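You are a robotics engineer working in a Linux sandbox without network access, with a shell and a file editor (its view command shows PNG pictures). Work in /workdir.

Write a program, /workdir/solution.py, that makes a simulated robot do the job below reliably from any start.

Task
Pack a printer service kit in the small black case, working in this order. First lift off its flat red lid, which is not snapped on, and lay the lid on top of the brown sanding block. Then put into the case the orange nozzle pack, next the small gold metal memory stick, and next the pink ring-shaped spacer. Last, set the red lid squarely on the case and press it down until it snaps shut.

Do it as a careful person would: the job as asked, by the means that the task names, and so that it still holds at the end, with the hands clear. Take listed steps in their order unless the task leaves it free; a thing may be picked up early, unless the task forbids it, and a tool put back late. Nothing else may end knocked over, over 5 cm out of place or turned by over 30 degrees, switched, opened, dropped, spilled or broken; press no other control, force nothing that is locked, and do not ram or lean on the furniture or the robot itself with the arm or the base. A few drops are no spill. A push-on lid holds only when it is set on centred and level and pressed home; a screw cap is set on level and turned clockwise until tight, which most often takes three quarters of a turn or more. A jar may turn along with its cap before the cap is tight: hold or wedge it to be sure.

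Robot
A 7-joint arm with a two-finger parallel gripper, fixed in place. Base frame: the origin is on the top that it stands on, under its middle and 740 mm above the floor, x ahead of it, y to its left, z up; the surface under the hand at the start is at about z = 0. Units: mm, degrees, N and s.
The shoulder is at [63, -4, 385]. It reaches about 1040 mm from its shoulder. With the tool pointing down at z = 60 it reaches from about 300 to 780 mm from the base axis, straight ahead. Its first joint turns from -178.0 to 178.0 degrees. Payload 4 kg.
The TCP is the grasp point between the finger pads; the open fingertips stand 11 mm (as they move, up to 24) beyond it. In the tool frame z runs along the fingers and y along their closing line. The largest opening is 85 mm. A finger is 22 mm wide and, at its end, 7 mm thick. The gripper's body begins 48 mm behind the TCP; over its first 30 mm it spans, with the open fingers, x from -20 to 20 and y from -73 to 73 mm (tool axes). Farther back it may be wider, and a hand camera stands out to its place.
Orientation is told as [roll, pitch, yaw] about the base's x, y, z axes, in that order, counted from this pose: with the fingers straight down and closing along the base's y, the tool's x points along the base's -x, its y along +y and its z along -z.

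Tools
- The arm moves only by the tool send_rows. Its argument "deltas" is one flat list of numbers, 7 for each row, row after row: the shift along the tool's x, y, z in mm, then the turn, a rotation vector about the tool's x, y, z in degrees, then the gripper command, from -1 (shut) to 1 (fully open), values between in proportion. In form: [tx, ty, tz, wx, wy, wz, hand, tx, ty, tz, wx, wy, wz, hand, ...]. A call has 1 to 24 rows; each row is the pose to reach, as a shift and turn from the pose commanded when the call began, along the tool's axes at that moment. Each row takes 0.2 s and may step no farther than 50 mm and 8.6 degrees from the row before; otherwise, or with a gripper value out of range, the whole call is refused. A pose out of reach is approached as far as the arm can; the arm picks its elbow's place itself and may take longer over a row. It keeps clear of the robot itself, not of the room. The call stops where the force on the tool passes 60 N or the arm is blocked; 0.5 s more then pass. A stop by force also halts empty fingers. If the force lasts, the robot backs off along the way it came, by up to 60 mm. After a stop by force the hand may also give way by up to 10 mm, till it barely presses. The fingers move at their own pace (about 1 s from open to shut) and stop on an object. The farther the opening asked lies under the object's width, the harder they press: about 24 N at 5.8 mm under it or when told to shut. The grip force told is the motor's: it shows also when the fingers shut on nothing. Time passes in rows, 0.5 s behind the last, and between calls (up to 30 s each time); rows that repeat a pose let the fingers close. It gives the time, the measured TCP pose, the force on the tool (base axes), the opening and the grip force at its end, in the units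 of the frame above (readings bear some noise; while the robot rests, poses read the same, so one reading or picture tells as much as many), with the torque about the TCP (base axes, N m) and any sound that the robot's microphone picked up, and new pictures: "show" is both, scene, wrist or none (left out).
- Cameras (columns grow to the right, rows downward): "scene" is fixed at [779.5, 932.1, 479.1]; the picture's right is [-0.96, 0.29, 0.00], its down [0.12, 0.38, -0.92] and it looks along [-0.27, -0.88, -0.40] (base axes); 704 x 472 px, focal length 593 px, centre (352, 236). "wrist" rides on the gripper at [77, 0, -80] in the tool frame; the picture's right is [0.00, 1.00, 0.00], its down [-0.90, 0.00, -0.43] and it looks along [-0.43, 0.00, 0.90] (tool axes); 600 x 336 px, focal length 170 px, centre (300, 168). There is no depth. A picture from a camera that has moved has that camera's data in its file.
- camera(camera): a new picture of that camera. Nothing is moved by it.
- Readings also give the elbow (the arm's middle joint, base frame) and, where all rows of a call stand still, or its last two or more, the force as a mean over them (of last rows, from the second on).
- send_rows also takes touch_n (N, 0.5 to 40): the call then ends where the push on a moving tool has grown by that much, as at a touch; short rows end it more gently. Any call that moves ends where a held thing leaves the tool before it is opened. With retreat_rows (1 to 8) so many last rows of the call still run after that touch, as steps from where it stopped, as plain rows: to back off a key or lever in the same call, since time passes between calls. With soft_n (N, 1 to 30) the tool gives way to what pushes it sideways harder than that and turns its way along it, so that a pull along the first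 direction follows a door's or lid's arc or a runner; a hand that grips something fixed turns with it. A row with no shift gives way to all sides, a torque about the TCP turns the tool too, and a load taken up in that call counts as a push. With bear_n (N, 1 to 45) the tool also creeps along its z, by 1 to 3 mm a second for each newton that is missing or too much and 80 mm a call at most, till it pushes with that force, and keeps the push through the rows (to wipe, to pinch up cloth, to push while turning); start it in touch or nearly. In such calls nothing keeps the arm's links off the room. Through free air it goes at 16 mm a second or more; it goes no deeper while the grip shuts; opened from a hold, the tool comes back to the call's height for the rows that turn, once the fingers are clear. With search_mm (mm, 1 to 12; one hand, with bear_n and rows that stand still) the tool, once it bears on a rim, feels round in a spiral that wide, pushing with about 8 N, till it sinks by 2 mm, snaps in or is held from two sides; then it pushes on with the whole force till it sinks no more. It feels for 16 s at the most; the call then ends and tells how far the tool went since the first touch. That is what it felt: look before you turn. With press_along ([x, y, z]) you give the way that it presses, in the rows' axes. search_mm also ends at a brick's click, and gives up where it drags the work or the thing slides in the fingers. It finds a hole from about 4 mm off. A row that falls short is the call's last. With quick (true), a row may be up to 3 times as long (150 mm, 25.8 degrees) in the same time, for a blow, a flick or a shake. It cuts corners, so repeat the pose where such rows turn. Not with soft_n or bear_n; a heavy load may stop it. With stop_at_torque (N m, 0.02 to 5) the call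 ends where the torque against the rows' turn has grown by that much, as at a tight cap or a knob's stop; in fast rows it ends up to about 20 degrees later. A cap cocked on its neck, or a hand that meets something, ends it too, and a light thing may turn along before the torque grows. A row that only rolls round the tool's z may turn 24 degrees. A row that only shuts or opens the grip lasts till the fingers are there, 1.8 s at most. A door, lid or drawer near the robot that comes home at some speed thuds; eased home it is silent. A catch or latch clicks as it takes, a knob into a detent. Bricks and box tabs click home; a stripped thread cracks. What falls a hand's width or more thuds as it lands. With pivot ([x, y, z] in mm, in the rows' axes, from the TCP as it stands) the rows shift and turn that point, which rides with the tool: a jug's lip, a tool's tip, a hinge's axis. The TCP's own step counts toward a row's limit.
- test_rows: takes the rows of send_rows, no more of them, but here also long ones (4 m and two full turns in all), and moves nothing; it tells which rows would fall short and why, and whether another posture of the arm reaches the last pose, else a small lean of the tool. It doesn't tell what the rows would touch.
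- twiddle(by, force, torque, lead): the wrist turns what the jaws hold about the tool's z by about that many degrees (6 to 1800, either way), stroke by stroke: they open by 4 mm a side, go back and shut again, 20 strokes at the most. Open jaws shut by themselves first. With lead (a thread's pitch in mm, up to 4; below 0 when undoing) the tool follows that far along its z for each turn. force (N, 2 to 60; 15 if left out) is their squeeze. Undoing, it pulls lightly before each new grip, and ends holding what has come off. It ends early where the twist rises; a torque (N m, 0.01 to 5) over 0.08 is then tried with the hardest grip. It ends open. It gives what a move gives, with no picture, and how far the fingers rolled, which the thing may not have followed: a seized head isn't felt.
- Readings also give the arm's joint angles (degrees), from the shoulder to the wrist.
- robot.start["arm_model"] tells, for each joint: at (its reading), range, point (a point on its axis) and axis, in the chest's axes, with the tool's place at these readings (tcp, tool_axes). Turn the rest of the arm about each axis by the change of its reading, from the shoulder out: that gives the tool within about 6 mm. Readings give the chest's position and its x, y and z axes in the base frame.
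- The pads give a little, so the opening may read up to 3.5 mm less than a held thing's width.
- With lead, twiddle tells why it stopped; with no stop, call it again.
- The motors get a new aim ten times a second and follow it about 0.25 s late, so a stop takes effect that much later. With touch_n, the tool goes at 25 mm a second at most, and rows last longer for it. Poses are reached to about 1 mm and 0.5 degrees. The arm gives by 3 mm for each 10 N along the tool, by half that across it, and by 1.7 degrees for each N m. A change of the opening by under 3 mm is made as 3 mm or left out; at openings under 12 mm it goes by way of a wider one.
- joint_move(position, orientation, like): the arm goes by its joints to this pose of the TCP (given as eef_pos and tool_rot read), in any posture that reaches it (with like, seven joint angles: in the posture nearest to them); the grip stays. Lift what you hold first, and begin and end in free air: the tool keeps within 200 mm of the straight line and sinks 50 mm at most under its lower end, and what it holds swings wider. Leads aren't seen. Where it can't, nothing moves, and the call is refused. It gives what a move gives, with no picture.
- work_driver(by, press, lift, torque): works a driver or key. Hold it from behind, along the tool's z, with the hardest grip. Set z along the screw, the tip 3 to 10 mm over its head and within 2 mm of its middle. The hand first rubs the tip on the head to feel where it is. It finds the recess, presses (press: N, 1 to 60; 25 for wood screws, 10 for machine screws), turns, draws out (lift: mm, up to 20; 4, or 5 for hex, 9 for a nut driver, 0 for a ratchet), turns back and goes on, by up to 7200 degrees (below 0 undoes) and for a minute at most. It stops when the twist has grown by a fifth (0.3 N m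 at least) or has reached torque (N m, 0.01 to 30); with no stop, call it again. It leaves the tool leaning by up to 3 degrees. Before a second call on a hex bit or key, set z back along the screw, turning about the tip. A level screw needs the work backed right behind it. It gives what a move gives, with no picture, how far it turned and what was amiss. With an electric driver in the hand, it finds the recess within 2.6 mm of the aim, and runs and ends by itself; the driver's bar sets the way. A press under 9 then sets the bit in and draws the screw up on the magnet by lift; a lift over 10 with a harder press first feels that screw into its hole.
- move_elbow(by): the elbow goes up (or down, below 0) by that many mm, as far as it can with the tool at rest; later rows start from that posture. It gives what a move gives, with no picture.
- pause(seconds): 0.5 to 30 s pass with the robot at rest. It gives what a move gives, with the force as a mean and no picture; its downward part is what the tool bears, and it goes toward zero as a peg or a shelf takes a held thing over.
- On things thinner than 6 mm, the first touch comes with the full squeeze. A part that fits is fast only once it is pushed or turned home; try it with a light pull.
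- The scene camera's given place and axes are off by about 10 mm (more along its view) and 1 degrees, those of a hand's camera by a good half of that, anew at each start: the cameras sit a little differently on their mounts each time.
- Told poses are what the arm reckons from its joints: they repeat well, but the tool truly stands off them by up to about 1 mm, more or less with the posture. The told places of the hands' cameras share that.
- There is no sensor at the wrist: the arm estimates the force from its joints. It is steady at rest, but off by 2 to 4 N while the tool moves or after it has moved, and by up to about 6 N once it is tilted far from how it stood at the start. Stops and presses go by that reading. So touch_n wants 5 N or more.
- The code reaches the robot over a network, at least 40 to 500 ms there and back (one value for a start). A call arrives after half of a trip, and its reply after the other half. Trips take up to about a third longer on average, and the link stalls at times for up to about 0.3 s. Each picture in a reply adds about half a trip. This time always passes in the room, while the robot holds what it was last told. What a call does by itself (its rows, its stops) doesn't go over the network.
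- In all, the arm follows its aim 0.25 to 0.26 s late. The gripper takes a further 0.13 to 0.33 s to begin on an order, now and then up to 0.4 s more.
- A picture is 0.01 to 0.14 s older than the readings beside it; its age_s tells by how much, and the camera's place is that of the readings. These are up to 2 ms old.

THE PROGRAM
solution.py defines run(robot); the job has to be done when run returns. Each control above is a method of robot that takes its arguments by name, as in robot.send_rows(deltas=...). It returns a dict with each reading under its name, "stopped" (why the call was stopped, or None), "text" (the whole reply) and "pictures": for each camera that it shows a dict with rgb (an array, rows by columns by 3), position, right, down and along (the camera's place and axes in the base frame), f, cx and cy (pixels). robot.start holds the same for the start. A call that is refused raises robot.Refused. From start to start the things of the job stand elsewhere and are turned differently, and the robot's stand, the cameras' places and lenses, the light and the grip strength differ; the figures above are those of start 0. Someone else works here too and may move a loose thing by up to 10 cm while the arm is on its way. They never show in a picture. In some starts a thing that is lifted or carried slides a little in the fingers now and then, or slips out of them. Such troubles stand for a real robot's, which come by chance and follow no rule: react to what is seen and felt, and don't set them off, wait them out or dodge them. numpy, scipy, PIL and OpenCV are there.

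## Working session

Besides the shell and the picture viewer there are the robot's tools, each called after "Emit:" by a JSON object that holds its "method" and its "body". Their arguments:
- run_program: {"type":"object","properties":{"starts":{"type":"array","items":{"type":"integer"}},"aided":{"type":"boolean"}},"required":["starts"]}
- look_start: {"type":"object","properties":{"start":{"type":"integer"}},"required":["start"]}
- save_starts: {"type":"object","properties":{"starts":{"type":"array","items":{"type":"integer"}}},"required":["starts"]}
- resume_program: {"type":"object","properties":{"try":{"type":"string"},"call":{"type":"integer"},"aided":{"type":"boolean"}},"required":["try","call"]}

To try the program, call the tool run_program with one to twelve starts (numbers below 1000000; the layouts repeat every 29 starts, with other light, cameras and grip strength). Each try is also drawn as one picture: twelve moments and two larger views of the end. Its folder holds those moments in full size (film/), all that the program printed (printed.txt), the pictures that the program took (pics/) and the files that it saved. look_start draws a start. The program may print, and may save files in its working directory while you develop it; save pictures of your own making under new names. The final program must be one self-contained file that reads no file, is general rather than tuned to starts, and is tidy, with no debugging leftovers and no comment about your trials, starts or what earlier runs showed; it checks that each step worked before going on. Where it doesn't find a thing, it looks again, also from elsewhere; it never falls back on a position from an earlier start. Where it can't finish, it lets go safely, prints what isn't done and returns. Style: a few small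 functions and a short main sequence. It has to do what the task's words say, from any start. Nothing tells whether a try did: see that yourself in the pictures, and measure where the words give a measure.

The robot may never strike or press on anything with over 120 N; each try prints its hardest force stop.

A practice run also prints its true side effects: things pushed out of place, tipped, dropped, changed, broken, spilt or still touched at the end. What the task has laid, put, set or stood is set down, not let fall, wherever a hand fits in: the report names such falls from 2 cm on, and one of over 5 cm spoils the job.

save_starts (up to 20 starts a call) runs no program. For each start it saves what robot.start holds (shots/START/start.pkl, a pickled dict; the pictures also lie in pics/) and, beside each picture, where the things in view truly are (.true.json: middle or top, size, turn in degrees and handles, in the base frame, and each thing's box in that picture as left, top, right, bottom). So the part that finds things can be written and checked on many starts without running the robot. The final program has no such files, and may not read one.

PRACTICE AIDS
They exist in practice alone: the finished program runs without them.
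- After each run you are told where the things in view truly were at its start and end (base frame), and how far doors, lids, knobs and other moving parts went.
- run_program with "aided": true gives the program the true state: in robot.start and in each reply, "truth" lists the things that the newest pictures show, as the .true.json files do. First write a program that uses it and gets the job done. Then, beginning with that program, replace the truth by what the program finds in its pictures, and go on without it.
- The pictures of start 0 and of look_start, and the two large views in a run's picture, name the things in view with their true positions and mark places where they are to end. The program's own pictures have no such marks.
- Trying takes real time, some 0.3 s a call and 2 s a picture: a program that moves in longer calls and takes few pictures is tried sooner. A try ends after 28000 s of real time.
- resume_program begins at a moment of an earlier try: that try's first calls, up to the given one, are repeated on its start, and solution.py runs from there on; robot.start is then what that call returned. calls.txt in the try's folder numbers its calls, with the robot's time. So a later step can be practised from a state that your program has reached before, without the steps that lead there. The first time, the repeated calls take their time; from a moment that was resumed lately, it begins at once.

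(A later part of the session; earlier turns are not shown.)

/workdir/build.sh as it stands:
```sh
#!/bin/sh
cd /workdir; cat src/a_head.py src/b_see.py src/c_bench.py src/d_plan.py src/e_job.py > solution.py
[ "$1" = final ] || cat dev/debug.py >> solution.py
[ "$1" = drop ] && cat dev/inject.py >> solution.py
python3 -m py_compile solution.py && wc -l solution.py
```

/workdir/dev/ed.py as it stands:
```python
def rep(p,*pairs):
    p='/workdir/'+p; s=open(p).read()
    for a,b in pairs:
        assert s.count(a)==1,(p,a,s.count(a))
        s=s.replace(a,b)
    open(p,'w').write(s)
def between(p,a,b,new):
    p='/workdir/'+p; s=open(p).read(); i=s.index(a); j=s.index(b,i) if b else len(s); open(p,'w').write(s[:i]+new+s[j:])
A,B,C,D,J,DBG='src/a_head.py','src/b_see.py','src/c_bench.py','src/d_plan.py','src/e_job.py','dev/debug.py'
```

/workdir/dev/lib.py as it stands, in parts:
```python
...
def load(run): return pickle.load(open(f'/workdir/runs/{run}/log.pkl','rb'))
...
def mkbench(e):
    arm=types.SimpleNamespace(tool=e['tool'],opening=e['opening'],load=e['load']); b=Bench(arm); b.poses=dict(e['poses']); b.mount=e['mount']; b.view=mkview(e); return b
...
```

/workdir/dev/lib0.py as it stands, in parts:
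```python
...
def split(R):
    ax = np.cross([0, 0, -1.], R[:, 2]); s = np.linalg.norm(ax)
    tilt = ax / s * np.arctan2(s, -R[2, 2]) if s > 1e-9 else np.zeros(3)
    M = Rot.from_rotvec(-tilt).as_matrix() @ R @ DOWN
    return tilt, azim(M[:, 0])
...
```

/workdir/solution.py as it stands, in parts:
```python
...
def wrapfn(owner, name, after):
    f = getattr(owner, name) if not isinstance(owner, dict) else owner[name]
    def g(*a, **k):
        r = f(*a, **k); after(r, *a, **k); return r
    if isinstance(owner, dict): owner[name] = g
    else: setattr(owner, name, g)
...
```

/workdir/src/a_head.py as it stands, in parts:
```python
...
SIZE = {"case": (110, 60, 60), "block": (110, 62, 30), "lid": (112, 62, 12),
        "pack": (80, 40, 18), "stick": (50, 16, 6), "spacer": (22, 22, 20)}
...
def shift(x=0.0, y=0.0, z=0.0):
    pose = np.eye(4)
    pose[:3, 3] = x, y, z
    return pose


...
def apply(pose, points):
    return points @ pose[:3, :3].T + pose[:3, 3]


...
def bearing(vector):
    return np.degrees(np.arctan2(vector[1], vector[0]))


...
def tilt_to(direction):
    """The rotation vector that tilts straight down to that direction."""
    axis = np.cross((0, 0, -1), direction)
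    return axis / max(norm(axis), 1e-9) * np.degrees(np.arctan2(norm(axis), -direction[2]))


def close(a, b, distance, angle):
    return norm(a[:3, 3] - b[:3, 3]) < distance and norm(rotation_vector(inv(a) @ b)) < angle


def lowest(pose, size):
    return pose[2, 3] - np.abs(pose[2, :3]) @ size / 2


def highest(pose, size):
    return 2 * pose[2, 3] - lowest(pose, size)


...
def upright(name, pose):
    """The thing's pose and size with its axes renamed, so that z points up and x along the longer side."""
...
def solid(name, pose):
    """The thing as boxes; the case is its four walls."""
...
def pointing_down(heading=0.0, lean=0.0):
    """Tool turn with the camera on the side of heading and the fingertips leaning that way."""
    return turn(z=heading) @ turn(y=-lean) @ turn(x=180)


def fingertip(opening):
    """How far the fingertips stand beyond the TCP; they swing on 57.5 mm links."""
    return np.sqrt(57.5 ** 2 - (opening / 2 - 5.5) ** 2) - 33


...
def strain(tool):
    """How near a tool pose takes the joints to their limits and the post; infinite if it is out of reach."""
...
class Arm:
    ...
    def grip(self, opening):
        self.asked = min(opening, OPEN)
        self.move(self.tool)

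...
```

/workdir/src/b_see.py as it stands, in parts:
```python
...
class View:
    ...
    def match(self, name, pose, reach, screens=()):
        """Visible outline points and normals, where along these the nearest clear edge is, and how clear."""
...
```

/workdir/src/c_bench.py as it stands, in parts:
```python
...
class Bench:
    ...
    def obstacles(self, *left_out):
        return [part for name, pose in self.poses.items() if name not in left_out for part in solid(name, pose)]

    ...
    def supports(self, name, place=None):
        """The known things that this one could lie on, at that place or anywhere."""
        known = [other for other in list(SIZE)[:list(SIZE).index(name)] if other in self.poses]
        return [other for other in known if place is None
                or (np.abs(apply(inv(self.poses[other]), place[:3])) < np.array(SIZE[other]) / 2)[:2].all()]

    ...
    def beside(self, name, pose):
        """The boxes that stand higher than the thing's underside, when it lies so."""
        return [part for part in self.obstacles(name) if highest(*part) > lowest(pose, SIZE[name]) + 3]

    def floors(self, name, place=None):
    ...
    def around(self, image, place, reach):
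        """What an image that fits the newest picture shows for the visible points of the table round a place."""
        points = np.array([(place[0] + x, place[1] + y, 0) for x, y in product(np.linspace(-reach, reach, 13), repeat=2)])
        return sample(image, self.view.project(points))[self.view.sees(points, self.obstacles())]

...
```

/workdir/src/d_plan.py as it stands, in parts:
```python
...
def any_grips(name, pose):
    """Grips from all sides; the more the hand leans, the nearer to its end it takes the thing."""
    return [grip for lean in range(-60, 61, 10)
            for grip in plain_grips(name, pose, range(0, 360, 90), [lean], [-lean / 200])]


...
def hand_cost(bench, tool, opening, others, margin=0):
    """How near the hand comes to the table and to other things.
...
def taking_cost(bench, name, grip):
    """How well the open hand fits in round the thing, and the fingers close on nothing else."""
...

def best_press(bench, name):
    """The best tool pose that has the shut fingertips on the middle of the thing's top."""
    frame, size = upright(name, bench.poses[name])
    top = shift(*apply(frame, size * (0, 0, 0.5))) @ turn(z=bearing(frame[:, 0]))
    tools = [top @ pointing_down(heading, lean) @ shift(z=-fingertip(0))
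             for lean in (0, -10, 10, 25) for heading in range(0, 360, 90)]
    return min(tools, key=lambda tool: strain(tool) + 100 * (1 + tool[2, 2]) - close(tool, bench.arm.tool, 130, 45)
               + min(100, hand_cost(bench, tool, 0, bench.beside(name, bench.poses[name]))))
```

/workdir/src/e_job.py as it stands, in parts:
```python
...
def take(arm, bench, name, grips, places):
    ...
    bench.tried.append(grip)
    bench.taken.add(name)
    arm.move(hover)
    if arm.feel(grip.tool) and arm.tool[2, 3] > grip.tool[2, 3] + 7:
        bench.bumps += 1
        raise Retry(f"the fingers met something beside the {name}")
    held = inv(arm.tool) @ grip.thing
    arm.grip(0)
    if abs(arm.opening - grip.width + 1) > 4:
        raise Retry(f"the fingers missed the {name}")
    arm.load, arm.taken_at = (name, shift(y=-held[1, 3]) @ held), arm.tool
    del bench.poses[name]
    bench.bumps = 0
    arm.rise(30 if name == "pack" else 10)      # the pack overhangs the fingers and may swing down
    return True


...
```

```bash
cd /workdir && grep -h "load pack" runs/034_start20[24]/events.txt; grep -v "^pic" runs/034_start209/events.txt | awk '$1>=110 && $1<=310' | cut -c1-190
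```

```text
173 load pack [20.1  0.4 43.4] [351.0, 135.0, 121.0]
176 load pack [20.3  0.1 42.9] [419.0, 208.0, 122.0]
135 load pack [26.5 -0.2 39.4] [270.0, 187.0, 122.0]
137 load pack [26.5 -0.2 39.1] [351.0, 243.0, 122.0]
110 #64 send_rows [461.8, 144.4, 104.0] [19, 43, -2, 110, 2, 28, 27] w59.7/0.1 F[-1.1, 1.7, -0.9] None None
112 #65 joint_move [587.6, 214.0, 110.9] [23, 46, 0, 104, 5, 8, 15] w59.7/0.1 F[0.3, 1.2, -2.0] None None
114 #66 joint_move [654.0, 333.6, 106.8] [24, 56, -1, 100, 27, -19, -15] w59.7/0.1 F[-0.4, 3.1, -1.4] None None
114 fit pack 0.86 [687.0, 361.0, 9.0] moved 0
114 grip pack (40, 60, 0.0, array([654., 334.,  27.]), 42)
116 #68 send_rows [653.9, 333.5, 106.6] [24, 56, -1, 100, 27, -19, -15] w59.7/0.0 F[0.0, 1.8, -1.7] None None
117 #69 send_rows [653.8, 333.5, 106.6] [24, 56, -1, 100, 27, -19, -15] w59.7/0.0 F[-0.1, 1.9, -1.6] None None
121 #70 send_rows [653.4, 334.1, 26.6] [26, 66, 2, 97, 24, -26, -13] w59.7/0.1 F[0.0, 2.9, -2.5] None None
124 #71 send_rows [653.3, 334.0, 26.7] [26, 66, 2, 97, 24, -26, -13] w39.1/37.1 F[0.1, 2.8, -2.3] None None
126 #72 send_rows [652.9, 334.4, 109.3] [24, 55, -2, 100, 27, -18, -14] w23.2/1.4 F[-0.7, 3.1, -2.7] stopped in row 7: the held thing left the tool; the commanded pose is now the measured on
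126 RETRY the pack slipped out
128 #73 send_rows [653.0, 334.3, 109.2] [24, 55, -2, 100, 27, -18, -14] w30.8/0.1 F[-1.7, 2.9, -1.5] None None
132 #75 joint_move [665.8, 335.4, 151.6] [30, 51, 0, 86, 17, 14, -12] w30.8/0.0 F[-0.5, -0.8, -1.8] None None
134 #76 joint_move [619.0, 354.7, 227.7] [36, 46, 0, 73, 13, 46, -17] w30.8/0.1 F[-1.5, 3.3, -2.7] None None
134 fit pack 0.85 [689.0, 360.0, 9.0] moved 1
136 #78 joint_move [653.3, 357.0, 123.0] [35, 58, 1, 69, 13, 38, -17] w30.8/0.0 F[-1.4, 0.9, -1.5] None None
136 fit pack 0.91 [688.0, 360.0, 9.0] moved 1
136 confirm pack [688. 361.   9.] True pic 32
136 grip pack (40, 60, 1.3, array([654., 333.,  28.]), 26)
138 #80 send_rows [652.8, 356.8, 123.5] [35, 58, 1, 69, 13, 38, -17] w60.0/0.0 F[-1.1, -1.2, -0.3] None None
141 #81 joint_move [653.9, 333.0, 107.4] [26, 55, 0, 85, -18, 16, 29] w60.0/0.0 F[-0.6, 2.0, -2.4] None None
141 fit pack 0.89 [688.0, 360.0, 9.0] moved 0
141 grip pack (40, 60, 1.3, array([654., 333.,  28.]), 26)
143 #83 send_rows [653.7, 333.2, 107.2] [26, 55, 0, 85, -18, 16, 29] w60.0/0.1 F[-0.6, 2.0, -2.2] None None
144 #84 send_rows [654.9, 333.4, 106.2] [26, 55, -1, 85, -18, 15, 29] w60.0/0.1 F[0.0, 0.7, -2.4] None None
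148 #85 send_rows [653.9, 333.8, 28.4] [25, 64, -3, 83, -18, 8, 30] w60.0/0.1 F[0.8, 1.0, -0.4] None None
151 #86 send_rows [653.8, 333.8, 28.6] [25, 64, -3, 83, -18, 8, 30] w39.1/38.9 F[0.7, 1.1, -0.3] None None
153 #87 send_rows [653.9, 334.2, 123.6] [27, 53, 0, 85, -17, 17, 27] w39.1/37.8 F[-0.2, 1.7, -2.6] None None
155 #88 joint_move [551.0, 294.9, 150.3] [25, 50, 0, 80, -14, 50, 3] w39.1/38.2 F[0.3, 1.5, 0.5] None None
158 #89 joint_move [502.2, 277.1, 162.2] [25, 51, 0, 76, -12, 65, -9] w13.7/1.2 F[-1.1, 2.8, 0.0] the held thing left the tool; the commanded pose is now the measured one thud
158 heard thud
158 RETRY the pack slipped out
159 #90 send_rows [502.2, 277.1, 162.2] [25, 51, 0, 76, -12, 65, -9] w21.7/0.1 F[-1.0, 2.9, -0.2] None None
162 #92 joint_move [478.6, 328.1, 250.6] [40, 38, 1, 82, 2, 60, -6] w21.7/0.0 F[-0.8, 0.9, -0.2] None None
162 fit pack 0.83 [485.0, 322.0, 20.0] moved 1
164 #94 joint_move [481.7, 324.5, 139.7] [39, 47, 1, 87, 2, 46, -7] w21.7/0.1 F[-0.7, 1.5, 0.3] None None
164 fit pack 0.83 [484.0, 322.0, 20.0] moved 1
164 confirm pack [484. 322.  20.] True pic 36
164 grip pack None
167 #96 joint_move [390.1, 278.8, 250.2] [44, 17, 2, 128, 12, 10, -18] w21.7/0.0 F[0.2, -0.1, -2.0] None None
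167 grip pack (np.int64(18), np.int64(38), 0.0, array([484., 322.,  51.]), 0)
171 #98 send_rows [390.4, 278.9, 250.0] [44, 17, 2, 128, 12, 10, -18] w37.6/0.0 F[0.3, -0.1, -2.0] None None
173 #99 joint_move [484.0, 321.5, 107.3] [37, 51, 0, 88, 0, 42, -38] w37.6/0.0 F[-1.5, 1.3, -0.6] None None
173 fit pack 0.87 [483.0, 323.0, 20.0] moved 1
173 grip pack (np.int64(18), np.int64(38), 0.0, array([483., 323.,  51.]), 0)
176 #101 send_rows [484.0, 321.6, 107.8] [37, 50, 0, 88, 0, 42, -38] w37.6/0.2 F[-1.5, 1.2, -0.6] None None
177 #102 send_rows [482.9, 322.5, 107.5] [37, 50, 0, 88, 0, 42, -37] w37.6/0.1 F[-2.4, 2.0, -1.5] None None
180 #103 send_rows [484.0, 323.4, 52.0] [37, 56, 0, 88, 0, 35, -37] w37.6/0.1 F[-1.0, 1.1, 1.2] None None
186 #104 send_rows [484.1, 323.4, 52.1] [37, 56, 0, 88, 0, 35, -37] w20.3/39.6 F[-1.0, 1.1, 1.8] None None
188 #105 send_rows [483.5, 323.1, 147.0] [37, 46, 0, 88, 0, 46, -37] w20.3/40.0 F[-1.2, -1.0, -2.2] None None
191 #106 joint_move [502.7, 331.4, 149.4] [47, 44, 0, 99, 39, 31, -48] w20.3/39.9 F[-0.5, 1.2, -3.4] None None
194 #107 joint_move [532.3, 329.4, 145.6] [41, 43, 2, 109, 75, 8, -42] w20.3/39.8 F[0.8, 1.5, -2.6] None None
197 #108 joint_move [538.3, 330.4, 145.0] [36, 43, 0, 108, 49, 4, -3] w20.3/39.6 F[-1.1, 2.0, -2.0] None None
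198 #109 joint_move [541.9, 331.3, 144.6] [35, 43, 1, 109, 54, -1, 2] w20.3/39.6 F[-1.3, 0.7, -1.8] None None
201 #110 joint_move [552.7, 334.1, 143.1] [27, 44, -2, 107, 87, -10, -6] w20.3/39.7 F[-0.5, 1.8, -1.3] None None
203 #111 joint_move [575.8, 329.9, 139.4] [21, 48, -2, 105, 84, -20, 21] w20.3/39.5 F[0.2, 2.2, -1.9] None None
206 #112 joint_move [596.9, 326.2, 127.4] [17, 53, -1, 106, 64, -31, 63] w20.3/39.0 F[-2.1, 1.4, -3.1] None None
207 #113 send_rows [596.9, 326.0, 128.2] [16, 53, -1, 106, 64, -32, 63] w20.3/39.9 F[0.5, 2.0, -3.4] None None
210 #114 send_rows [597.2, 326.4, 84.3] [18, 59, 0, 105, 58, -35, 70] w20.3/39.9 F[0.2, 2.1, -0.1] stopped in row 13: the force on the tool changed by as much as was asked; the commanded pos
212 #115 send_rows [596.6, 325.8, 84.2] [18, 59, 0, 105, 58, -35, 70] w20.3/40.2 F[0.0, 2.8, 0.8] stopped in row 3: the force on the tool changed by as much as was asked; the commanded pose 
212 RETRY something is in the way of the pack
213 #116 send_rows [596.8, 325.6, 127.8] [16, 53, -2, 106, 64, -31, 64] w20.3/39.6 F[-1.2, 2.6, -2.8] None None
216 #117 joint_move [582.8, 326.8, 139.2] [20, 48, -2, 104, 83, -20, 22] w20.3/40.5 F[0.4, 2.4, -1.9] None None
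218 #118 joint_move [566.6, 327.7, 142.8] [25, 45, -2, 106, 86, -10, -4] w20.3/39.8 F[-0.3, 1.1, -3.8] None None
220 #119 joint_move [532.4, 329.6, 145.9] [41, 42, 3, 108, 65, 7, -32] w20.3/40.1 F[-1.2, 1.2, -2.0] None None
223 #120 joint_move [504.2, 330.6, 146.6] [46, 44, 1, 100, 35, 28, -43] w20.3/39.9 F[1.2, 0.7, -2.2] None None
225 #121 joint_move [483.8, 323.8, 136.4] [37, 48, 0, 88, 0, 45, -36] w20.3/39.5 F[0.5, 0.4, -0.7] None None
226 #122 send_rows [483.8, 323.6, 137.2] [37, 48, 0, 88, 0, 45, -36] w20.3/39.9 F[0.0, 0.5, -1.3] None None
231 #123 send_rows [484.8, 323.0, 52.5] [38, 56, 1, 88, 0, 35, -37] w20.3/39.7 F[-0.2, 2.9, -2.0] None None
233 #124 send_rows [484.7, 322.9, 52.5] [38, 56, 1, 88, 0, 35, -37] w26.0/0.0 F[-0.2, 2.9, -1.4] None None
235 #125 send_rows [484.6, 322.7, 138.8] [38, 47, 1, 88, 0, 45, -37] w26.0/0.0 F[-2.7, 0.9, -1.3] None None
235 RETRY the pack can't be set down as it is held
236 #126 send_rows [484.6, 322.7, 138.8] [38, 47, 1, 88, 0, 45, -37] w34.0/0.0 F[-2.7, 0.9, -1.1] None None
240 #128 joint_move [479.1, 327.7, 250.1] [38, 38, -1, 82, 3, 60, -7] w34.0/0.0 F[-1.3, -0.1, 0.0] None None
240 fit pack 0.85 [486.0, 321.0, 20.0] moved 1
242 #130 joint_move [482.0, 323.9, 139.2] [38, 47, 0, 88, 4, 45, -8] w34.0/0.1 F[0.3, 0.5, -1.7] None None
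242 fit pack 0.83 [484.0, 320.0, 20.0] moved 1
242 confirm pack [484. 321.  20.] True pic 41
242 grip pack None
245 #132 joint_move [390.5, 279.1, 250.2] [43, 17, 1, 128, 12, 11, -18] w34.0/0.1 F[1.5, 1.2, -2.8] None None
245 grip pack (np.int64(18), np.int64(38), 1.3, array([471., 321.,  54.]), 20)
248 #134 send_rows [390.5, 279.1, 250.1] [43, 17, 1, 128, 12, 11, -18] w38.0/0.0 F[2.0, 1.4, -2.9] None None
254 #135 joint_move [470.9, 320.8, 110.2] [46, 46, -1, 107, 49, 21, 87] w38.0/0.1 F[0.9, 0.4, -0.5] None None
254 fit pack 0.75 [484.0, 321.0, 20.0] moved 1
254 grip pack (np.int64(18), np.int64(38), 1.3, array([471., 321.,  54.]), 20)
256 #137 send_rows [471.0, 320.8, 110.1] [46, 46, -1, 107, 49, 21, 87] w38.0/0.1 F[1.0, 0.4, -0.7] None None
257 #138 send_rows [470.6, 321.0, 110.3] [46, 45, -1, 108, 50, 19, 88] w38.0/0.0 F[1.0, 1.0, -1.4] None None
261 #139 send_rows [470.3, 321.3, 53.7] [52, 53, 8, 108, 54, 10, 81] w38.0/0.1 F[-0.7, -0.2, -0.1] None None
267 #140 send_rows [470.3, 321.1, 53.8] [51, 53, 8, 108, 54, 10, 81] w20.3/39.5 F[-0.6, 0.0, 0.5] None None
269 #141 send_rows [470.2, 321.1, 149.3] [42, 40, -6, 107, 46, 25, 94] w20.3/39.3 F[-0.6, 1.4, -2.7] None None
271 #142 joint_move [507.8, 334.4, 144.6] [43, 49, -1, 84, 20, 47, 69] w20.3/40.1 F[-0.1, 0.4, -2.5] None None
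273 #143 joint_move [551.6, 335.2, 152.8] [32, 58, -2, 61, -2, 68, 50] w20.3/40.0 F[-1.7, 1.8, -0.3] None None
274 #144 joint_move [571.9, 332.9, 152.5] [26, 63, -1, 52, -13, 76, 40] w20.3/39.8 F[1.1, 1.4, -3.1] None None
276 #145 joint_move [591.3, 328.6, 148.7] [19, 68, -3, 45, -22, 82, 30] w20.3/40.1 F[-1.1, 0.0, -1.0] None None
278 #146 joint_move [622.6, 320.7, 128.6] [9, 75, -2, 46, -44, 81, 14] w20.3/39.7 F[0.0, 1.7, -1.3] None None
279 #147 send_rows [623.6, 321.3, 130.1] [9, 75, -2, 46, -44, 81, 14] w20.3/39.5 F[-1.0, 2.8, -1.3] None None
282 #148 send_rows [623.2, 321.6, 85.5] [9, 79, -3, 44, -44, 78, 16] w20.3/39.8 F[-0.3, -0.5, 0.2] stopped in row 14: the force on the tool changed by as much as was asked; the commanded pos
283 #149 send_rows [622.7, 321.4, 85.5] [9, 79, -3, 44, -44, 78, 16] w20.3/40.4 F[0.9, 0.2, 0.0] stopped in row 3: the force on the tool changed by as much as was asked; the commanded pose n
283 RETRY something is in the way of the pack
285 #150 send_rows [622.0, 320.8, 128.1] [9, 75, -3, 46, -43, 80, 14] w20.3/39.8 F[-1.1, 0.2, -2.8] None None
286 #151 joint_move [607.7, 324.5, 141.6] [15, 71, 0, 44, -34, 82, 22] w20.3/39.9 F[0.4, 1.3, -1.5] None None
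287 #152 joint_move [590.5, 328.6, 150.3] [21, 66, 2, 47, -25, 80, 32] w20.3/39.5 F[-0.1, 2.3, -0.7] None None
289 #153 joint_move [550.4, 335.7, 153.8] [33, 56, -1, 63, -2, 66, 51] w20.3/40.1 F[-0.6, 2.5, -1.6] None None
291 #154 joint_move [507.6, 333.6, 145.3] [43, 48, -1, 86, 20, 45, 70] w20.3/39.5 F[-1.9, 2.5, -3.0] None None
293 #155 joint_move [469.8, 320.6, 138.7] [45, 42, -2, 108, 44, 22, 95] w20.3/39.6 F[-0.3, 0.8, -2.4] None None
294 #156 send_rows [471.1, 321.9, 138.6] [44, 42, -3, 107, 44, 22, 96] w20.3/39.8 F[0.9, 2.2, -3.6] None None
300 #157 send_rows [469.9, 321.6, 54.1] [52, 53, 9, 108, 49, 9, 86] w20.3/39.7 F[0.1, 2.2, -0.5] None None
301 #158 send_rows [469.9, 321.4, 54.1] [52, 53, 9, 108, 49, 9, 86] w26.0/0.1 F[0.1, 2.4, -0.3] None None
303 #159 send_rows [469.5, 320.2, 141.5] [45, 41, -2, 108, 43, 22, 97] w26.0/0.0 F[-0.8, 0.9, -1.3] None None
303 RETRY the pack can't be set down as it is held
304 #160 send_rows [469.5, 320.5, 141.2] [45, 41, -2, 108, 43, 22, 97] w34.0/0.0 F[-0.7, 0.9, -1.2] None None
```

View /workdir/runs/034_start209/film.png

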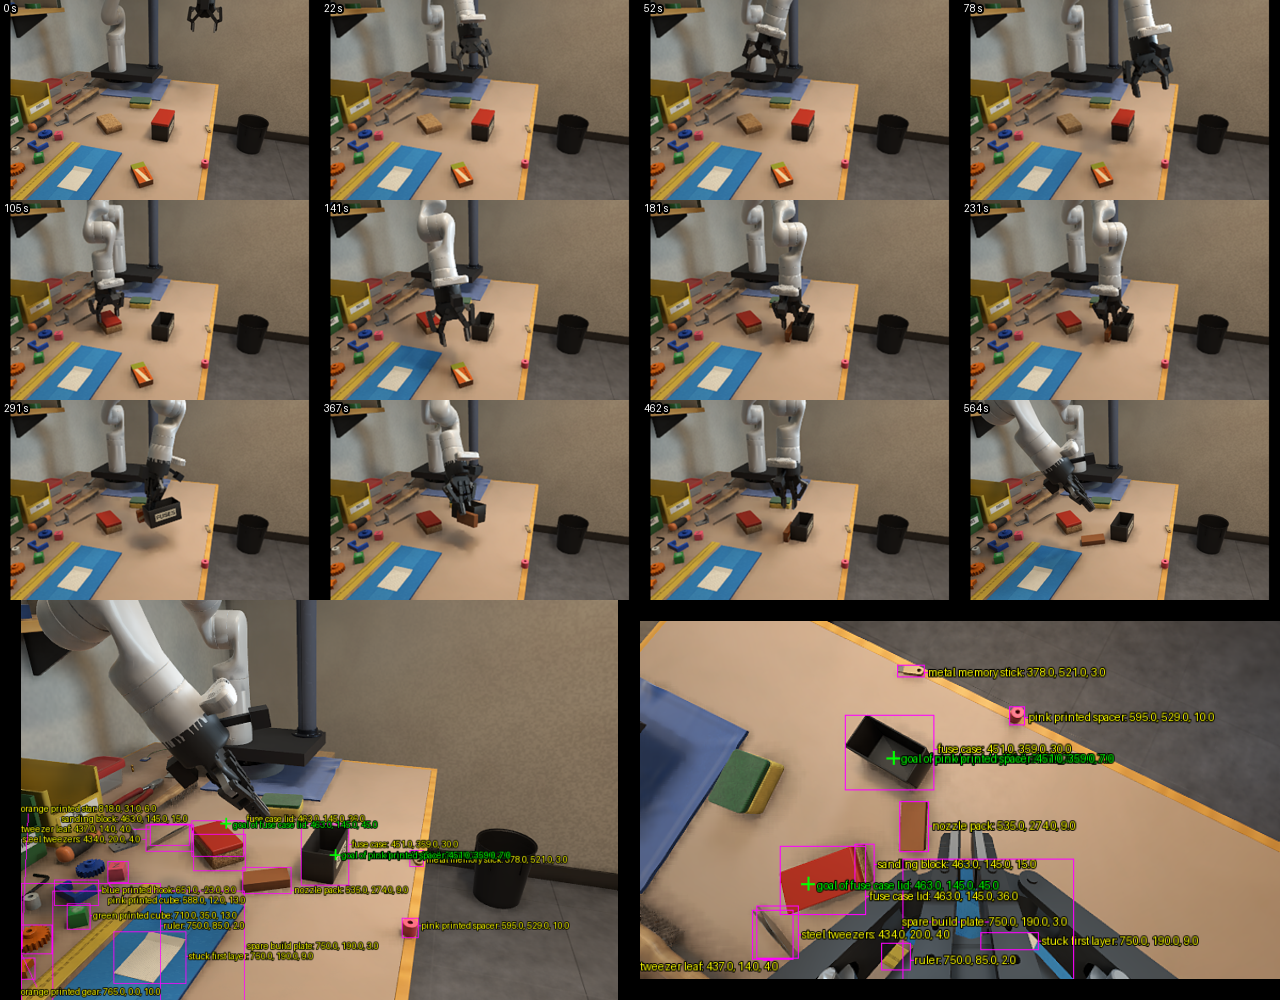

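```bash
cd /workdir && python3 - <<'E'
import glob,re,collections
d=collections.defaultdict(list)
for f in sorted(glob.glob('runs/0[23]*/events.txt')):
    g=None
    for l in open(f):
        m=re.match(r'\d+ grip (\w+) \((?:np\.int64\()?(\d+)',l)
        if m: g=(m.group(1),int(m.group(2))); continue
        m=re.search(r'send_rows .* w([\d.]+)/([\d.]+)',l)
        if m and g and float(m.group(2))>8:
            w=float(m.group(1))
            if w>3: d[g].append((round(w-g[1],1),f.split('/')[1]))
            g=None
for k,v in sorted(d.items()):
    v.sort(); print(k,len(v),v[:3],v[len(v)//2][0],v[-5:])
E
grep -h "slipped out" runs/023_start72/events.txt runs/026_start91/events.txt runs/028_start118/events.txt
```

```text
('lid', 12) 3 [(-0.5, '032_start43'), (-0.4, '030_start39'), (0.0, '025_start13')] -0.4 [(-0.5, '032_start43'), (-0.4, '030_start39'), (0.0, '025_start13')]
('lid', 62) 293 [(-0.1, '020_start21'), (-0.1, '020_start22'), (-0.1, '020_start22')] 0.0 [(0.4, '029_start122'), (0.5, '030_start31'), (0.6, '025_start0'), (0.6, '027_start108'), (0.8, '020_start28')]
('pack', 18) 8 [(-0.4, '024_start7'), (-0.4, '025_start4'), (-0.3, '031_start38')] 2.3 [(2.3, '034_start209'), (2.3, '034_start209'), (2.3, '034_start209'), (2.3, '034_start209'), (2.5, '032_start45')]
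('pack', 40) 174 [(-1.0, '020_start9'), (-1.0, '024_start9'), (-1.0, '024_start9')] -0.8 [(0.3, '025_start28'), (1.2, '025_start28'), (2.0, '031_start38'), (2.9, '031_start30'), (20.0, '023_start55')]
('pack', 80) 9 [(-1.7, '023_start65'), (-1.5, '032_start40'), (-1.3, '020_start9')] -1.3 [(-1.3, '024_start7'), (-1.2, '034_start209'), (-1.1, '029_start123'), (-1.1, '031_start36'), (-1.1, '031_start36')]
('spacer', 22) 121 [(-2.0, '030_start37'), (-2.0, '032_start46'), (-0.9, '025_start13')] -0.3 [(0.1, '032_start43'), (0.1, '032_start43'), (0.1, '033_start200'), (0.1, '033_start201'), (0.1, '033_start205')]
('stick', 16) 131 [(-0.3, '024_start4'), (-0.2, '026_start93'), (-0.2, '029_start119')] 0.0 [(0.1, '031_start30'), (0.1, '031_start30'), (0.1, '033_start204'), (0.1, '033_start208'), (0.1, '034_start204')]
('stick', 50) 10 [(-0.5, '031_start31'), (-0.4, '023_start63'), (-0.4, '024_start5')] -0.3 [(-0.3, '031_start30'), (-0.1, '026_start92'), (-0.1, '033_start208'), (0.0, '029_start121'), (0.0, '032_start40')]
209 RETRY the stick slipped out
114 RETRY the lid slipped out
287 RETRY the stick slipped out
202 RETRY the spacer slipped out
```

```bash
cd /workdir/dev && python3 - <<'E'
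from ed import *
rep(C,('''        """The boxes that stand higher than the thing's underside, when it lies so."""
        return [part for part in self.obstacles(name) if highest(*part) > lowest(pose, SIZE[name]) + 3]
''','''        """The boxes that stand higher than the thing's underside when it lies so; from outside the case is solid."""
        parts = self.obstacles(name)
        if "case" not in self.supports(name, pose[:, 3]):
            parts.append((self.poses["case"], SIZE["case"]))
        return [part for part in parts if highest(*part) > lowest(pose, SIZE[name]) + 3]
'''),
('''        points = np.array([(place[0] + x, place[1] + y, 0) for x, y in product(np.linspace(-reach, reach, 13), repeat=2)])
''','''        points = np.array([(*place[:2] + offset, 0) for offset in product(np.linspace(-reach, reach, 13), repeat=2)])
'''))
rep(J,('''    if abs(arm.opening - grip.width + 1) > 4:
''','''    if not -5 < arm.opening - grip.width < 1.6:
'''))
between(D,'def best_press',None,'''def best_press(bench, name):
    """The best tool pose that has the shut fingertips on the thing's top, in the middle if there is room."""
    (frame, size), beside = upright(name, bench.poses[name]), bench.beside(name, bench.poses[name])
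    options = []
    for (x, y), lean, heading in product(((0, 0), (0, 0.35), (0, -0.35), (0.35, 0), (-0.35, 0)),
                                         (0, -10, 10, -25, 25), range(0, 360, 90)):
        tool = (shift(*apply(frame, size * (x, y, 0.5))) @ pointing_down(bearing(frame[:, 0]) + heading, lean)
                @ shift(z=-fingertip(0)))
        cost = 40 * np.hypot(x, y) + lean ** 2 / 66 - close(tool, bench.arm.tool, 130, 45)
        options.append((cost + strain(tool) + min(100, hand_cost(bench, tool, 0, beside)), tool))
    return min(options, key=lambda option: option[0])[1]
''')
E
cd .. && cat > /tmp/t.py <<'E'
import sys; sys.path.insert(0,'dev')
from lib import *
for run,k,name in (('032_start42',-1,'lid'),('032_start40',86,'stick'),('034_start209',36,'pack'),('032_start45',41,'pack'),('033_start200',-1,'lid'),('033_start206',-1,'lid')):
    L=load(run); e=L[k if k<0 else k+1]; b=mkbench(e)
    if name not in b.poses: print('no'); continue
    t0=time.time(); t=best_press(b,name); t1=time.time()-t0
    tip=apply(t,np.array([0,0,fingertip(0)]))
    print(run,name,'tip in thing',apply(inv(b.poses[name]),tip).round(1),'lean',round(norm(tilt_to(t[:3,2]))),'cost',round(hand_cost(b,t,0,b.beside(name,b.poses[name])),1),round(t1,2))
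    gs=[(round(taking_cost(b,name,g),1),g.width) for g in any_grips(name,b.poses[name])]
    print('   grips',sorted(gs)[:4])
E
OMP_NUM_THREADS=1 python3 /tmp/t.py
```

```text
032_start42 lid tip in thing [-39.2   0.    6. ] lean 0 cost 0.0 0.12
   grips [(np.float64(inf), np.int64(62)), (np.float64(inf), np.int64(62)), (inf, np.int64(62)), (inf, np.int64(62))]
032_start40 stick tip in thing [17.5  0.   3. ] lean 25 cost 0.3 0.1
   grips [(np.float64(inf), np.int64(16)), (np.float64(inf), np.int64(16)), (np.float64(inf), np.int64(16)), (np.float64(inf), np.int64(16))]
034_start209 pack tip in thing [ 0.  20.   6.3] lean 0 cost 0.0 0.09
   grips [(np.float64(36.0), np.int64(80)), (np.float64(37.0), np.int64(80)), (np.float64(60.3), np.int64(80)), (np.float64(61.3), np.int64(80))]
032_start45 pack tip in thing [ 0.  20.   6.3] lean 0 cost 0.2 0.11
   grips [(np.float64(60.0), np.int64(80)), (np.float64(61.0), np.int64(80)), (np.float64(66.7), np.int64(80)), (np.float64(67.7), np.int64(80))]
033_start200 lid tip in thing [0. 0. 6.] lean 0 cost 0.0 0.07
   grips [(np.float64(0.7), np.int64(62)), (np.float64(1.1), np.int64(62)), (np.float64(1.2), np.int64(62)), (np.float64(1.5), np.int64(62))]
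033_start206 lid tip in thing [0. 0. 6.] lean 0 cost 0.0 0.08
   grips [(np.float64(0.7), np.int64(62)), (np.float64(1.1), np.int64(62)), (np.float64(1.1), np.int64(62)), (np.float64(1.4), np.int64(62))]
```

```bash
cd /workdir && cat > dev/mkresume.py <<'E'
import sys,pickle,subprocess,numpy as np
run,pic,step,name=sys.argv[1],int(sys.argv[2]),int(sys.argv[3]),sys.argv[4]
e=pickle.load(open(f'/workdir/runs/{run}/log.pkl','rb'))[pic]
subprocess.run(['/workdir/build.sh'])
poses={k:v.tolist() for k,v in e['poses'].items() if k!=name}
open('/workdir/solution.py','a').write(f'''
def _restore(r, b, arm):
    b.poses = {{k: np.array(v) for k, v in {poses}.items()}}; b.mount = np.array({e['mount'].tolist()})
    b.taken = {{"lid", "{name}"}}; arm.dropped.add("{name}"); arm.asked = arm.opening
wrapfn(Bench, '__init__', _restore)
STEPS = STEPS[{step}:]
''')
E
grep -n "pic 3[45]" runs/034_start209/events.txt | head -3; sed -n 86,92p runs/034_start209/calls.txt; python3 dev/mkresume.py 034_start209 34 2 pack
```

```text
136:pic 34 wrist
138:pic 35 wrist
86 152.8 s send_rows
87 155.3 s joint_move
88 157.5 s joint_move
89 159.1 s send_rows
90 159.2 s camera
91 162.3 s joint_move
92 162.5 s camera
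1192 solution.py
```

Emit:
{"method": "resume_program", "body": {"try": "runs/034_start209", "call": 89}}

```text
start 209: the program ran to its end; ended at 457 s after 154 calls; force stops 0; side effects: none; picture: runs/035_start209/film.png
truly, at the start (base frame, mm): fuse case lid middle [449.0, 362.0, 67.0], turned 180.0 degrees; sanding block middle [462.0, 145.0, 15.0], turned 48.0 degrees; nozzle pack middle [687.0, 361.0, 9.0], turned -141.0 degrees; fuse case middle [450.0, 362.0, 30.0], turned 180.0 degrees; metal memory stick middle [378.0, 521.0, 3.0], turned -160.0 degrees; pink printed spacer middle [595.0, 529.0, 10.0], turned 165.0 degrees; sponge middle [250.0, 200.0, 16.0]
truly, at the end (base frame, mm): fuse case lid middle [456.0, 361.0, 67.0], turned 180.0 degrees; sanding block middle [463.0, 145.0, 15.0], turned 48.0 degrees; fuse case middle [454.0, 362.0, 30.0], turned 180.0 degrees; sponge middle [250.0, 200.0, 16.0]; stuck first layer middle [750.0, 190.0, 9.0], turned 180.0 degrees; spare build plate middle [750.0, 190.0, 3.0], turned 180.0 degrees; steel tweezers middle [434.0, 20.0, 4.0], turned 166.0 degrees; tweezer leaf middle [437.0, 14.0, 4.0], turned to -0.0 degrees (shut 0.0, open 4.0); pink printed cube middle [588.0, 12.0, 13.0], turned 116.0 degrees; ruler middle [750.0, 85.0, 2.0], turned 180.0 degrees; grey printed bracket middle [490.0, -52.0, 18.0], turned -32.0 degrees; green printed cube middle [710.0, 35.0, 13.0], turned -143.0 degrees
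truly, parts that move: tweezer leaf turns from 0 (shut) to 4 (open) degrees: -0 at the start, -0 to -0 on the way, -0 at the end
224 LAID pack True [592. 336.  99.] [32. 54. -1. 84.  3. 27. -5.]
224 RETRY the pack had to be moved first
253 RETRY the fingers missed the pack
271 RETRY the pack has moved
292 RETRY the pack slipped out
end 457 snapped True cpu 24
```

```bash
cd /workdir && ./build.sh drop
```

```text
1213 solution.py
```

Emit:
{"method": "run_program", "body": {"starts": [40,42,45,48,49,50], "aided": true}}

```text
start 40: the program ran to its end; ended at 536 s after 279 calls; force stops 0; side effects: none; picture: runs/036_start40/film.png
truly, at the start (base frame, mm): fuse case lid middle [407.0, 157.0, 67.0], turned -122.0 degrees; sanding block middle [533.0, 16.0, 15.0], turned -175.0 degrees; nozzle pack middle [650.0, 354.0, 9.0], turned -92.0 degrees; fuse case middle [407.0, 157.0, 30.0], turned -122.0 degrees; metal memory stick middle [342.0, 295.0, 3.0], turned 138.0 degrees; pink printed spacer middle [567.0, 298.0, 10.0], turned 72.0 degrees; steel tweezers middle [434.0, -80.0, 4.0], turned 166.0 degrees; tweezer leaf middle [437.0, -86.0, 4.0], turned to -0.0 degrees (shut 0.0, open 4.0); sponge middle [250.0, 100.0, 16.0]; pink printed cube middle [588.0, -88.0, 13.0], turned 116.0 degrees; grey printed bracket middle [490.0, -152.0, 18.0], turned -32.0 degrees
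truly, at the end (base frame, mm): fuse case lid middle [407.0, 156.0, 67.0], turned -123.0 degrees; sanding block middle [534.0, 16.0, 15.0], turned -175.0 degrees; fuse case middle [407.0, 157.0, 30.0], turned -122.0 degrees; sponge middle [250.0, 100.0, 16.0]; steel tweezers middle [434.0, -80.0, 4.0], turned 166.0 degrees; tweezer leaf middle [437.0, -86.0, 4.0], turned to -0.0 degrees (shut 0.0, open 4.0); pink printed cube middle [588.0, -88.0, 13.0], turned 116.0 degrees; grey printed bracket middle [490.0, -152.0, 18.0], turned -32.0 degrees; wire brush middle [300.0, -168.0, 20.0], turned -179.0 degrees; stuck first layer middle [750.0, 90.0, 9.0], turned 180.0 degrees; spare build plate middle [750.0, 90.0, 3.0], turned 180.0 degrees; blue printed gear middle [585.0, -150.0, 10.0], turned 79.0 degrees; green printed cube middle [710.0, -65.0, 13.0], turned -143.0 degrees; blue printed hook middle [651.0, -123.0, 8.0], turned -106.0 degrees; cross screwdriver middle [480.0, -220.0, 15.0], turned -178.0 degrees; ruler middle [750.0, -15.0, 2.0], turned 180.0 degrees
truly, parts that move: tweezer leaf turns from 0 (shut) to 4 (open) degrees: -0 at the start, -0 to -0 on the way, -0 at the end
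87 DROP lid [521. 117.  91.]
89 heard thud
90 RETRY the lid slipped out
141 RETRY the fingers missed the pack
157 RETRY the pack has moved
184 DROP pack [543. 296. 121.]
187 RETRY the pack slipped out
231 DROP pack [591. 266. 113.]
233 RETRY the pack slipped out
309 RETRY the stick slipped out
401 LAID stick True [496. 326. 107.] [36. 61.  0. 65. -1. 69. -2.]
401 RETRY the stick had to be moved first
456 RETRY the spacer has moved
488 DROP spacer [394. 134.  98.]
490 RETRY the spacer slipped out
end 536 snapped True cpu 81

start 42: the program ran to its end; ended at 683 s after 325 calls; force stops 0; side effects: none; picture: runs/036_start42/film.png
truly, at the start (base frame, mm): fuse case lid middle [398.0, 232.0, 67.0], turned -61.0 degrees; sanding block middle [432.0, 93.0, 15.0], turned -139.0 degrees; nozzle pack middle [731.0, 426.0, 9.0], turned 152.0 degrees; fuse case middle [397.0, 232.0, 30.0], turned -61.0 degrees; metal memory stick middle [252.0, 233.0, 3.0], turned -23.0 degrees; pink printed spacer middle [573.0, 331.0, 10.0], turned -132.0 degrees; sponge middle [250.0, 150.0, 16.0]
truly, at the end (base frame, mm): fuse case lid middle [396.0, 231.0, 67.0], turned -61.0 degrees; sanding block middle [432.0, 93.0, 15.0], turned -139.0 degrees; fuse case middle [396.0, 230.0, 30.0], turned -61.0 degrees; sponge middle [250.0, 150.0, 16.0]; tweezer leaf middle [437.0, -36.0, 4.0], turned to -0.0 degrees (shut 0.0, open 4.0); steel tweezers middle [434.0, -30.0, 4.0], turned 166.0 degrees; pink printed cube middle [588.0, -38.0, 13.0], turned 116.0 degrees; grey printed bracket middle [490.0, -102.0, 18.0], turned -32.0 degrees; wire brush middle [300.0, -118.0, 20.0], turned -179.0 degrees; stuck first layer middle [750.0, 140.0, 9.0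], turned 180.0 degrees; spare build plate middle [750.0, 140.0, 3.0], turned 180.0 degrees; blue printed gear middle [585.0, -100.0, 10.0], turned 79.0 degrees; green printed cube middle [710.0, -15.0, 13.0], turned -143.0 degrees; blue printed hook middle [651.0, -73.0, 8.0], turned -106.0 degrees; ruler middle [750.0, 35.0, 2.0], turned 180.0 degrees; cross screwdriver middle [480.0, -170.0, 15.0], turned -178.0 degrees
truly, parts that move: tweezer leaf turns from 0 (shut) to 4 (open) degrees: -0 at the start, -0 to -0 on the way, -0 at the end
106 DROP lid [386. 209.  97.]
110 RETRY the lid slipped out
177 RETRY the pack slipped out
216 RETRY the fingers missed the pack
237 RETRY the pack has moved
273 DROP pack [677. 423. 108.]
276 RETRY the pack slipped out
340 LAID pack True [467. 334.  99.] [ 39.  47.  -1. 101.   3.  22.  -7.]
340 RETRY the pack had to be moved first
379 DROP pack [363. 195. 122.]
383 RETRY the pack slipped out
433 LAID pack True [467. 364. 116.] [ 21.  69.  -3.  61. -35.  81.  39.]
433 RETRY the pack had to be moved first
516 DROP stick [252. 234.  99.]
519 RETRY the stick slipped out
595 DROP spacer [471. 157.  97.]
598 RETRY the spacer slipped out
end 682 snapped True cpu 70

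start 45: the program ran to its end; ended at 560 s after 278 calls; force stops 0; side effects: none; picture: runs/036_start45/film.png
truly, at the start (base frame, mm): fuse case lid middle [449.0, 348.0, 67.0], turned 180.0 degrees; sanding block middle [376.0, 160.0, 15.0], turned 121.0 degrees; nozzle pack middle [576.0, 305.0, 9.0], turned 78.0 degrees; fuse case middle [450.0, 348.0, 30.0], turned 180.0 degrees; metal memory stick middle [237.0, 403.0, 3.0], turned -49.0 degrees; pink printed spacer middle [499.0, 521.0, 10.0], turned 46.0 degrees; sponge middle [250.0, 200.0, 16.0]
truly, at the end (base frame, mm): fuse case lid middle [449.0, 349.0, 67.0], turned -1.0 degrees; sanding block middle [376.0, 160.0, 15.0], turned 121.0 degrees; fuse case middle [449.0, 349.0, 30.0], turned 180.0 degrees; sponge middle [250.0, 200.0, 16.0]; steel tweezers middle [434.0, 20.0, 4.0], turned 166.0 degrees; tweezer leaf middle [437.0, 14.0, 4.0], turned to -0.0 degrees (shut 0.0, open 4.0); pink printed cube middle [588.0, 12.0, 13.0], turned 116.0 degrees; grey printed bracket middle [490.0, -52.0, 18.0], turned -32.0 degrees; ruler middle [750.0, 85.0, 2.0], turned 180.0 degrees
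truly, parts that move: tweezer leaf turns from 0 (shut) to 4 (open) degrees: -0 at the start, -0 to -0 on the way, -0 at the end
107 DROP lid [459. 250.  93.]
110 RETRY the lid slipped out
185 DROP pack [492. 261. 121.]
189 RETRY the pack slipped out
237 LAID pack True [593. 372.  96.] [35. 64. -0. 56.  0. 59. -2.]
237 RETRY the pack had to be moved first
277 DROP pack [511. 293. 123.]
280 RETRY the pack slipped out
368 DROP stick [413. 284.  90.]
371 RETRY the stick slipped out
403 RETRY the stick slipped out
469 DROP spacer [373. 393.  97.]
471 heard thud
473 RETRY the spacer slipped out
end 560 snapped True cpu 45

start 48: the program ran to its end; ended at 461 s after 234 calls; force stops 0; side effects: none; picture: runs/036_start48/film.png
truly, at the start (base frame, mm): fuse case lid middle [376.0, 202.0, 67.0], turned 90.0 degrees; sanding block middle [516.0, 289.0, 15.0], turned -50.0 degrees; nozzle pack middle [875.0, 335.0, 9.0], turned -173.0 degrees; fuse case middle [376.0, 201.0, 30.0], turned 90.0 degrees; metal memory stick middle [378.0, 453.0, 3.0], turned 28.0 degrees; pink printed spacer middle [437.0, 389.0, 10.0], turned -158.0 degrees; sponge middle [250.0, 200.0, 16.0]
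truly, at the end (base frame, mm): fuse case lid middle [374.0, 200.0, 67.0], turned 92.0 degrees; sanding block middle [517.0, 289.0, 15.0], turned -50.0 degrees; fuse case middle [374.0, 200.0, 30.0], turned 92.0 degrees; sponge middle [250.0, 200.0, 16.0]; tweezer leaf middle [437.0, 14.0, 4.0], turned to -0.0 degrees (shut 0.0, open 4.0); steel tweezers middle [434.0, 20.0, 4.0], turned 166.0 degrees; grey printed bracket middle [490.0, -52.0, 18.0], turned -32.0 degrees; wire brush middle [300.0, -68.0, 20.0], turned -179.0 degrees; pink printed cube middle [588.0, 12.0, 13.0], turned 116.0 degrees; blue printed gear middle [585.0, -50.0, 10.0], turned 79.0 degrees; cross screwdriver middle [480.0, -120.0, 15.0], turned -178.0 degrees; blue printed hook middle [651.0, -23.0, 8.0], turned -106.0 degrees; microfibre cloth middle [23.0, 105.0, 3.0], its own corners [[174.0, 272.0, 3.0], [-142.0, 255.0, 4.0], [-128.0, -61.0, 3.0], [190.0, -46.0, 5.0]], 100% lying open; pliers middle [259.0, -162.0, 8.0], turned 180.0 degrees; green printed cube middle [710.0, 35.0, 13.0], turned -143.0 degrees; stuck first layer middle [750.0, 190.0, 9.0], turned 180.0 degrees
truly, parts that move: tweezer leaf turns from 0 (shut) to 4 (open) degrees: -0 at the start, -0 to -0 on the way, -0 at the end
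56 confirm pack [514. 264.   9.] False pic 15
110 DROP lid [465. 265.  91.]
113 RETRY the lid slipped out
178 DROP pack [493. 224. 122.]
180 RETRY the pack slipped out
217 DROP pack [475. 164. 122.]
220 RETRY the pack slipped out
330 DROP stick [457. 260.  89.]
333 RETRY the stick slipped out
405 DROP spacer [374. 200.  95.]
407 RETRY the spacer slipped out
end 461 snapped True cpu 45

start 49: the program ran to its end; ended at 542 s after 267 calls; force stops 0; side effects: none; picture: runs/036_start49/film.png
truly, at the start (base frame, mm): fuse case lid middle [465.0, 214.0, 67.0], turned 9.0 degrees; sanding block middle [472.0, 125.0, 15.0], turned 0.0 degrees; nozzle pack middle [443.0, 355.0, 9.0], turned -144.0 degrees; fuse case middle [465.0, 214.0, 30.0], turned 9.0 degrees; metal memory stick middle [253.0, 450.0, 3.0], turned 138.0 degrees; pink printed spacer middle [332.0, 305.0, 10.0], turned -180.0 degrees; orange filament spool middle [560.0, -380.0, 453.0], turned -140.0 degrees; pink printed cube middle [538.0, -38.0, 13.0], turned 116.0 degrees; blue printed gear middle [535.0, -100.0, 10.0], turned 79.0 degrees; blue printed hook middle [601.0, -73.0, 8.0], turned -106.0 degrees; grey printed bracket middle [440.0, -102.0, 18.0], turned -32.0 degrees; white printed spacer middle [648.0, -116.0, 10.0], turned 42.0 degrees; hex key middle [620.0, -165.0, 3.0], turned -175.0 degrees; cross screwdriver middle [430.0, -170.0, 15.0], turned -178.0 degrees; green printed cube middle [660.0, -15.0, 13.0], turned -143.0 degrees; steel tweezers middle [384.0, -30.0, 4.0], turned 166.0 degrees
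truly, at the end (base frame, mm): fuse case lid middle [465.0, 214.0, 67.0], turned 9.0 degrees; sanding block middle [472.0, 125.0, 15.0], turned 0.0 degrees; fuse case middle [465.0, 214.0, 30.0], turned 8.0 degrees; stuck first layer middle [700.0, 140.0, 9.0], turned 180.0 degrees; spare build plate middle [700.0, 140.0, 3.0], turned 180.0 degrees; steel tweezers middle [384.0, -30.0, 4.0], turned 166.0 degrees; pink printed cube middle [538.0, -38.0, 13.0], turned 116.0 degrees; tweezer leaf middle [387.0, -36.0, 4.0], turned to -0.0 degrees (shut 0.0, open 4.0); sponge middle [200.0, 150.0, 16.0]; green printed cube middle [660.0, -15.0, 13.0], turned -143.0 degrees; ruler middle [700.0, 35.0, 2.0], turned 180.0 degrees; grey printed bracket middle [440.0, -102.0, 18.0], turned -32.0 degrees; blue printed hook middle [601.0, -73.0, 8.0], turned -106.0 degrees; blue printed gear middle [535.0, -100.0, 10.0], turned 79.0 degrees; orange printed gear middle [715.0, -50.0, 10.0], turned 180.0 degrees; white printed spacer middle [648.0, -116.0, 10.0], turned 42.0 degrees
truly, parts that move: tweezer leaf turns from 0 (shut) to 4 (open) degrees: -0 at the start, -0 to -0 on the way, -0 at the end
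111 DROP lid [472. 204.  92.]
115 RETRY the lid slipped out
191 DROP pack [456. 329. 115.]
194 RETRY the pack slipped out
254 DROP pack [457. 314. 121.]
257 RETRY the pack slipped out
342 DROP stick [375. 284.  93.]
344 heard thud
346 RETRY the stick slipped out
411 DROP spacer [432. 267.  99.]
414 RETRY the spacer slipped out
438 RETRY the fingers missed the spacer
455 RETRY the spacer has moved
end 541 snapped True cpu 35

start 50: the program ran to its end; ended at 549 s after 293 calls; force stops 0; side effects: none; picture: runs/036_start50/film.png
truly, at the start (base frame, mm): fuse case lid middle [449.0, 361.0, 67.0], turned 180.0 degrees; sanding block middle [466.0, 179.0, 15.0], turned 112.0 degrees; nozzle pack middle [746.0, 490.0, 9.0], turned -111.0 degrees; fuse case middle [450.0, 361.0, 30.0], turned 180.0 degrees; metal memory stick middle [333.0, 313.0, 3.0], turned -159.0 degrees; pink printed spacer middle [310.0, 382.0, 10.0], turned 93.0 degrees; sponge middle [250.0, 200.0, 16.0]
truly, at the end (base frame, mm): fuse case lid middle [451.0, 364.0, 67.0], turned 179.0 degrees; sanding block middle [466.0, 179.0, 15.0], turned 112.0 degrees; fuse case middle [450.0, 364.0, 30.0], turned 179.0 degrees; sponge middle [250.0, 200.0, 16.0]; stuck first layer middle [750.0, 190.0, 9.0], turned 180.0 degrees; steel tweezers middle [434.0, 20.0, 4.0], turned 166.0 degrees; spare build plate middle [750.0, 190.0, 3.0], turned 180.0 degrees; tweezer leaf middle [437.0, 14.0, 4.0], turned to -0.0 degrees (shut 0.0, open 4.0); pink printed cube middle [588.0, 12.0, 13.0], turned 116.0 degrees; grey printed bracket middle [490.0, -52.0, 18.0], turned -32.0 degrees; ruler middle [750.0, 85.0, 2.0], turned 180.0 degrees
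truly, parts that move: tweezer leaf turns from 0 (shut) to 4 (open) degrees: -0 at the start, -0 to -0 on the way, -0 at the end
108 DROP lid [536. 247.  93.]
111 RETRY the lid slipped out
174 DROP pack [471. 266. 122.]
176 RETRY the pack slipped out
224 DROP pack [465. 310. 122.]
227 RETRY the pack slipped out
279 LAID pack True [605. 338.  98.] [32. 57.  0. 75.  1. 38. -3.]
279 RETRY the pack had to be moved first
355 DROP stick [456. 264.  89.]
357 RETRY the stick slipped out
402 LAID stick True [602. 358. 105.] [33. 64. -0. 56.  0. 60. -3.]
402 RETRY the stick had to be moved first
466 DROP spacer [340. 378. 103.]
468 heard thud
469 RETRY the spacer slipped out
end 549 snapped True cpu 61
```

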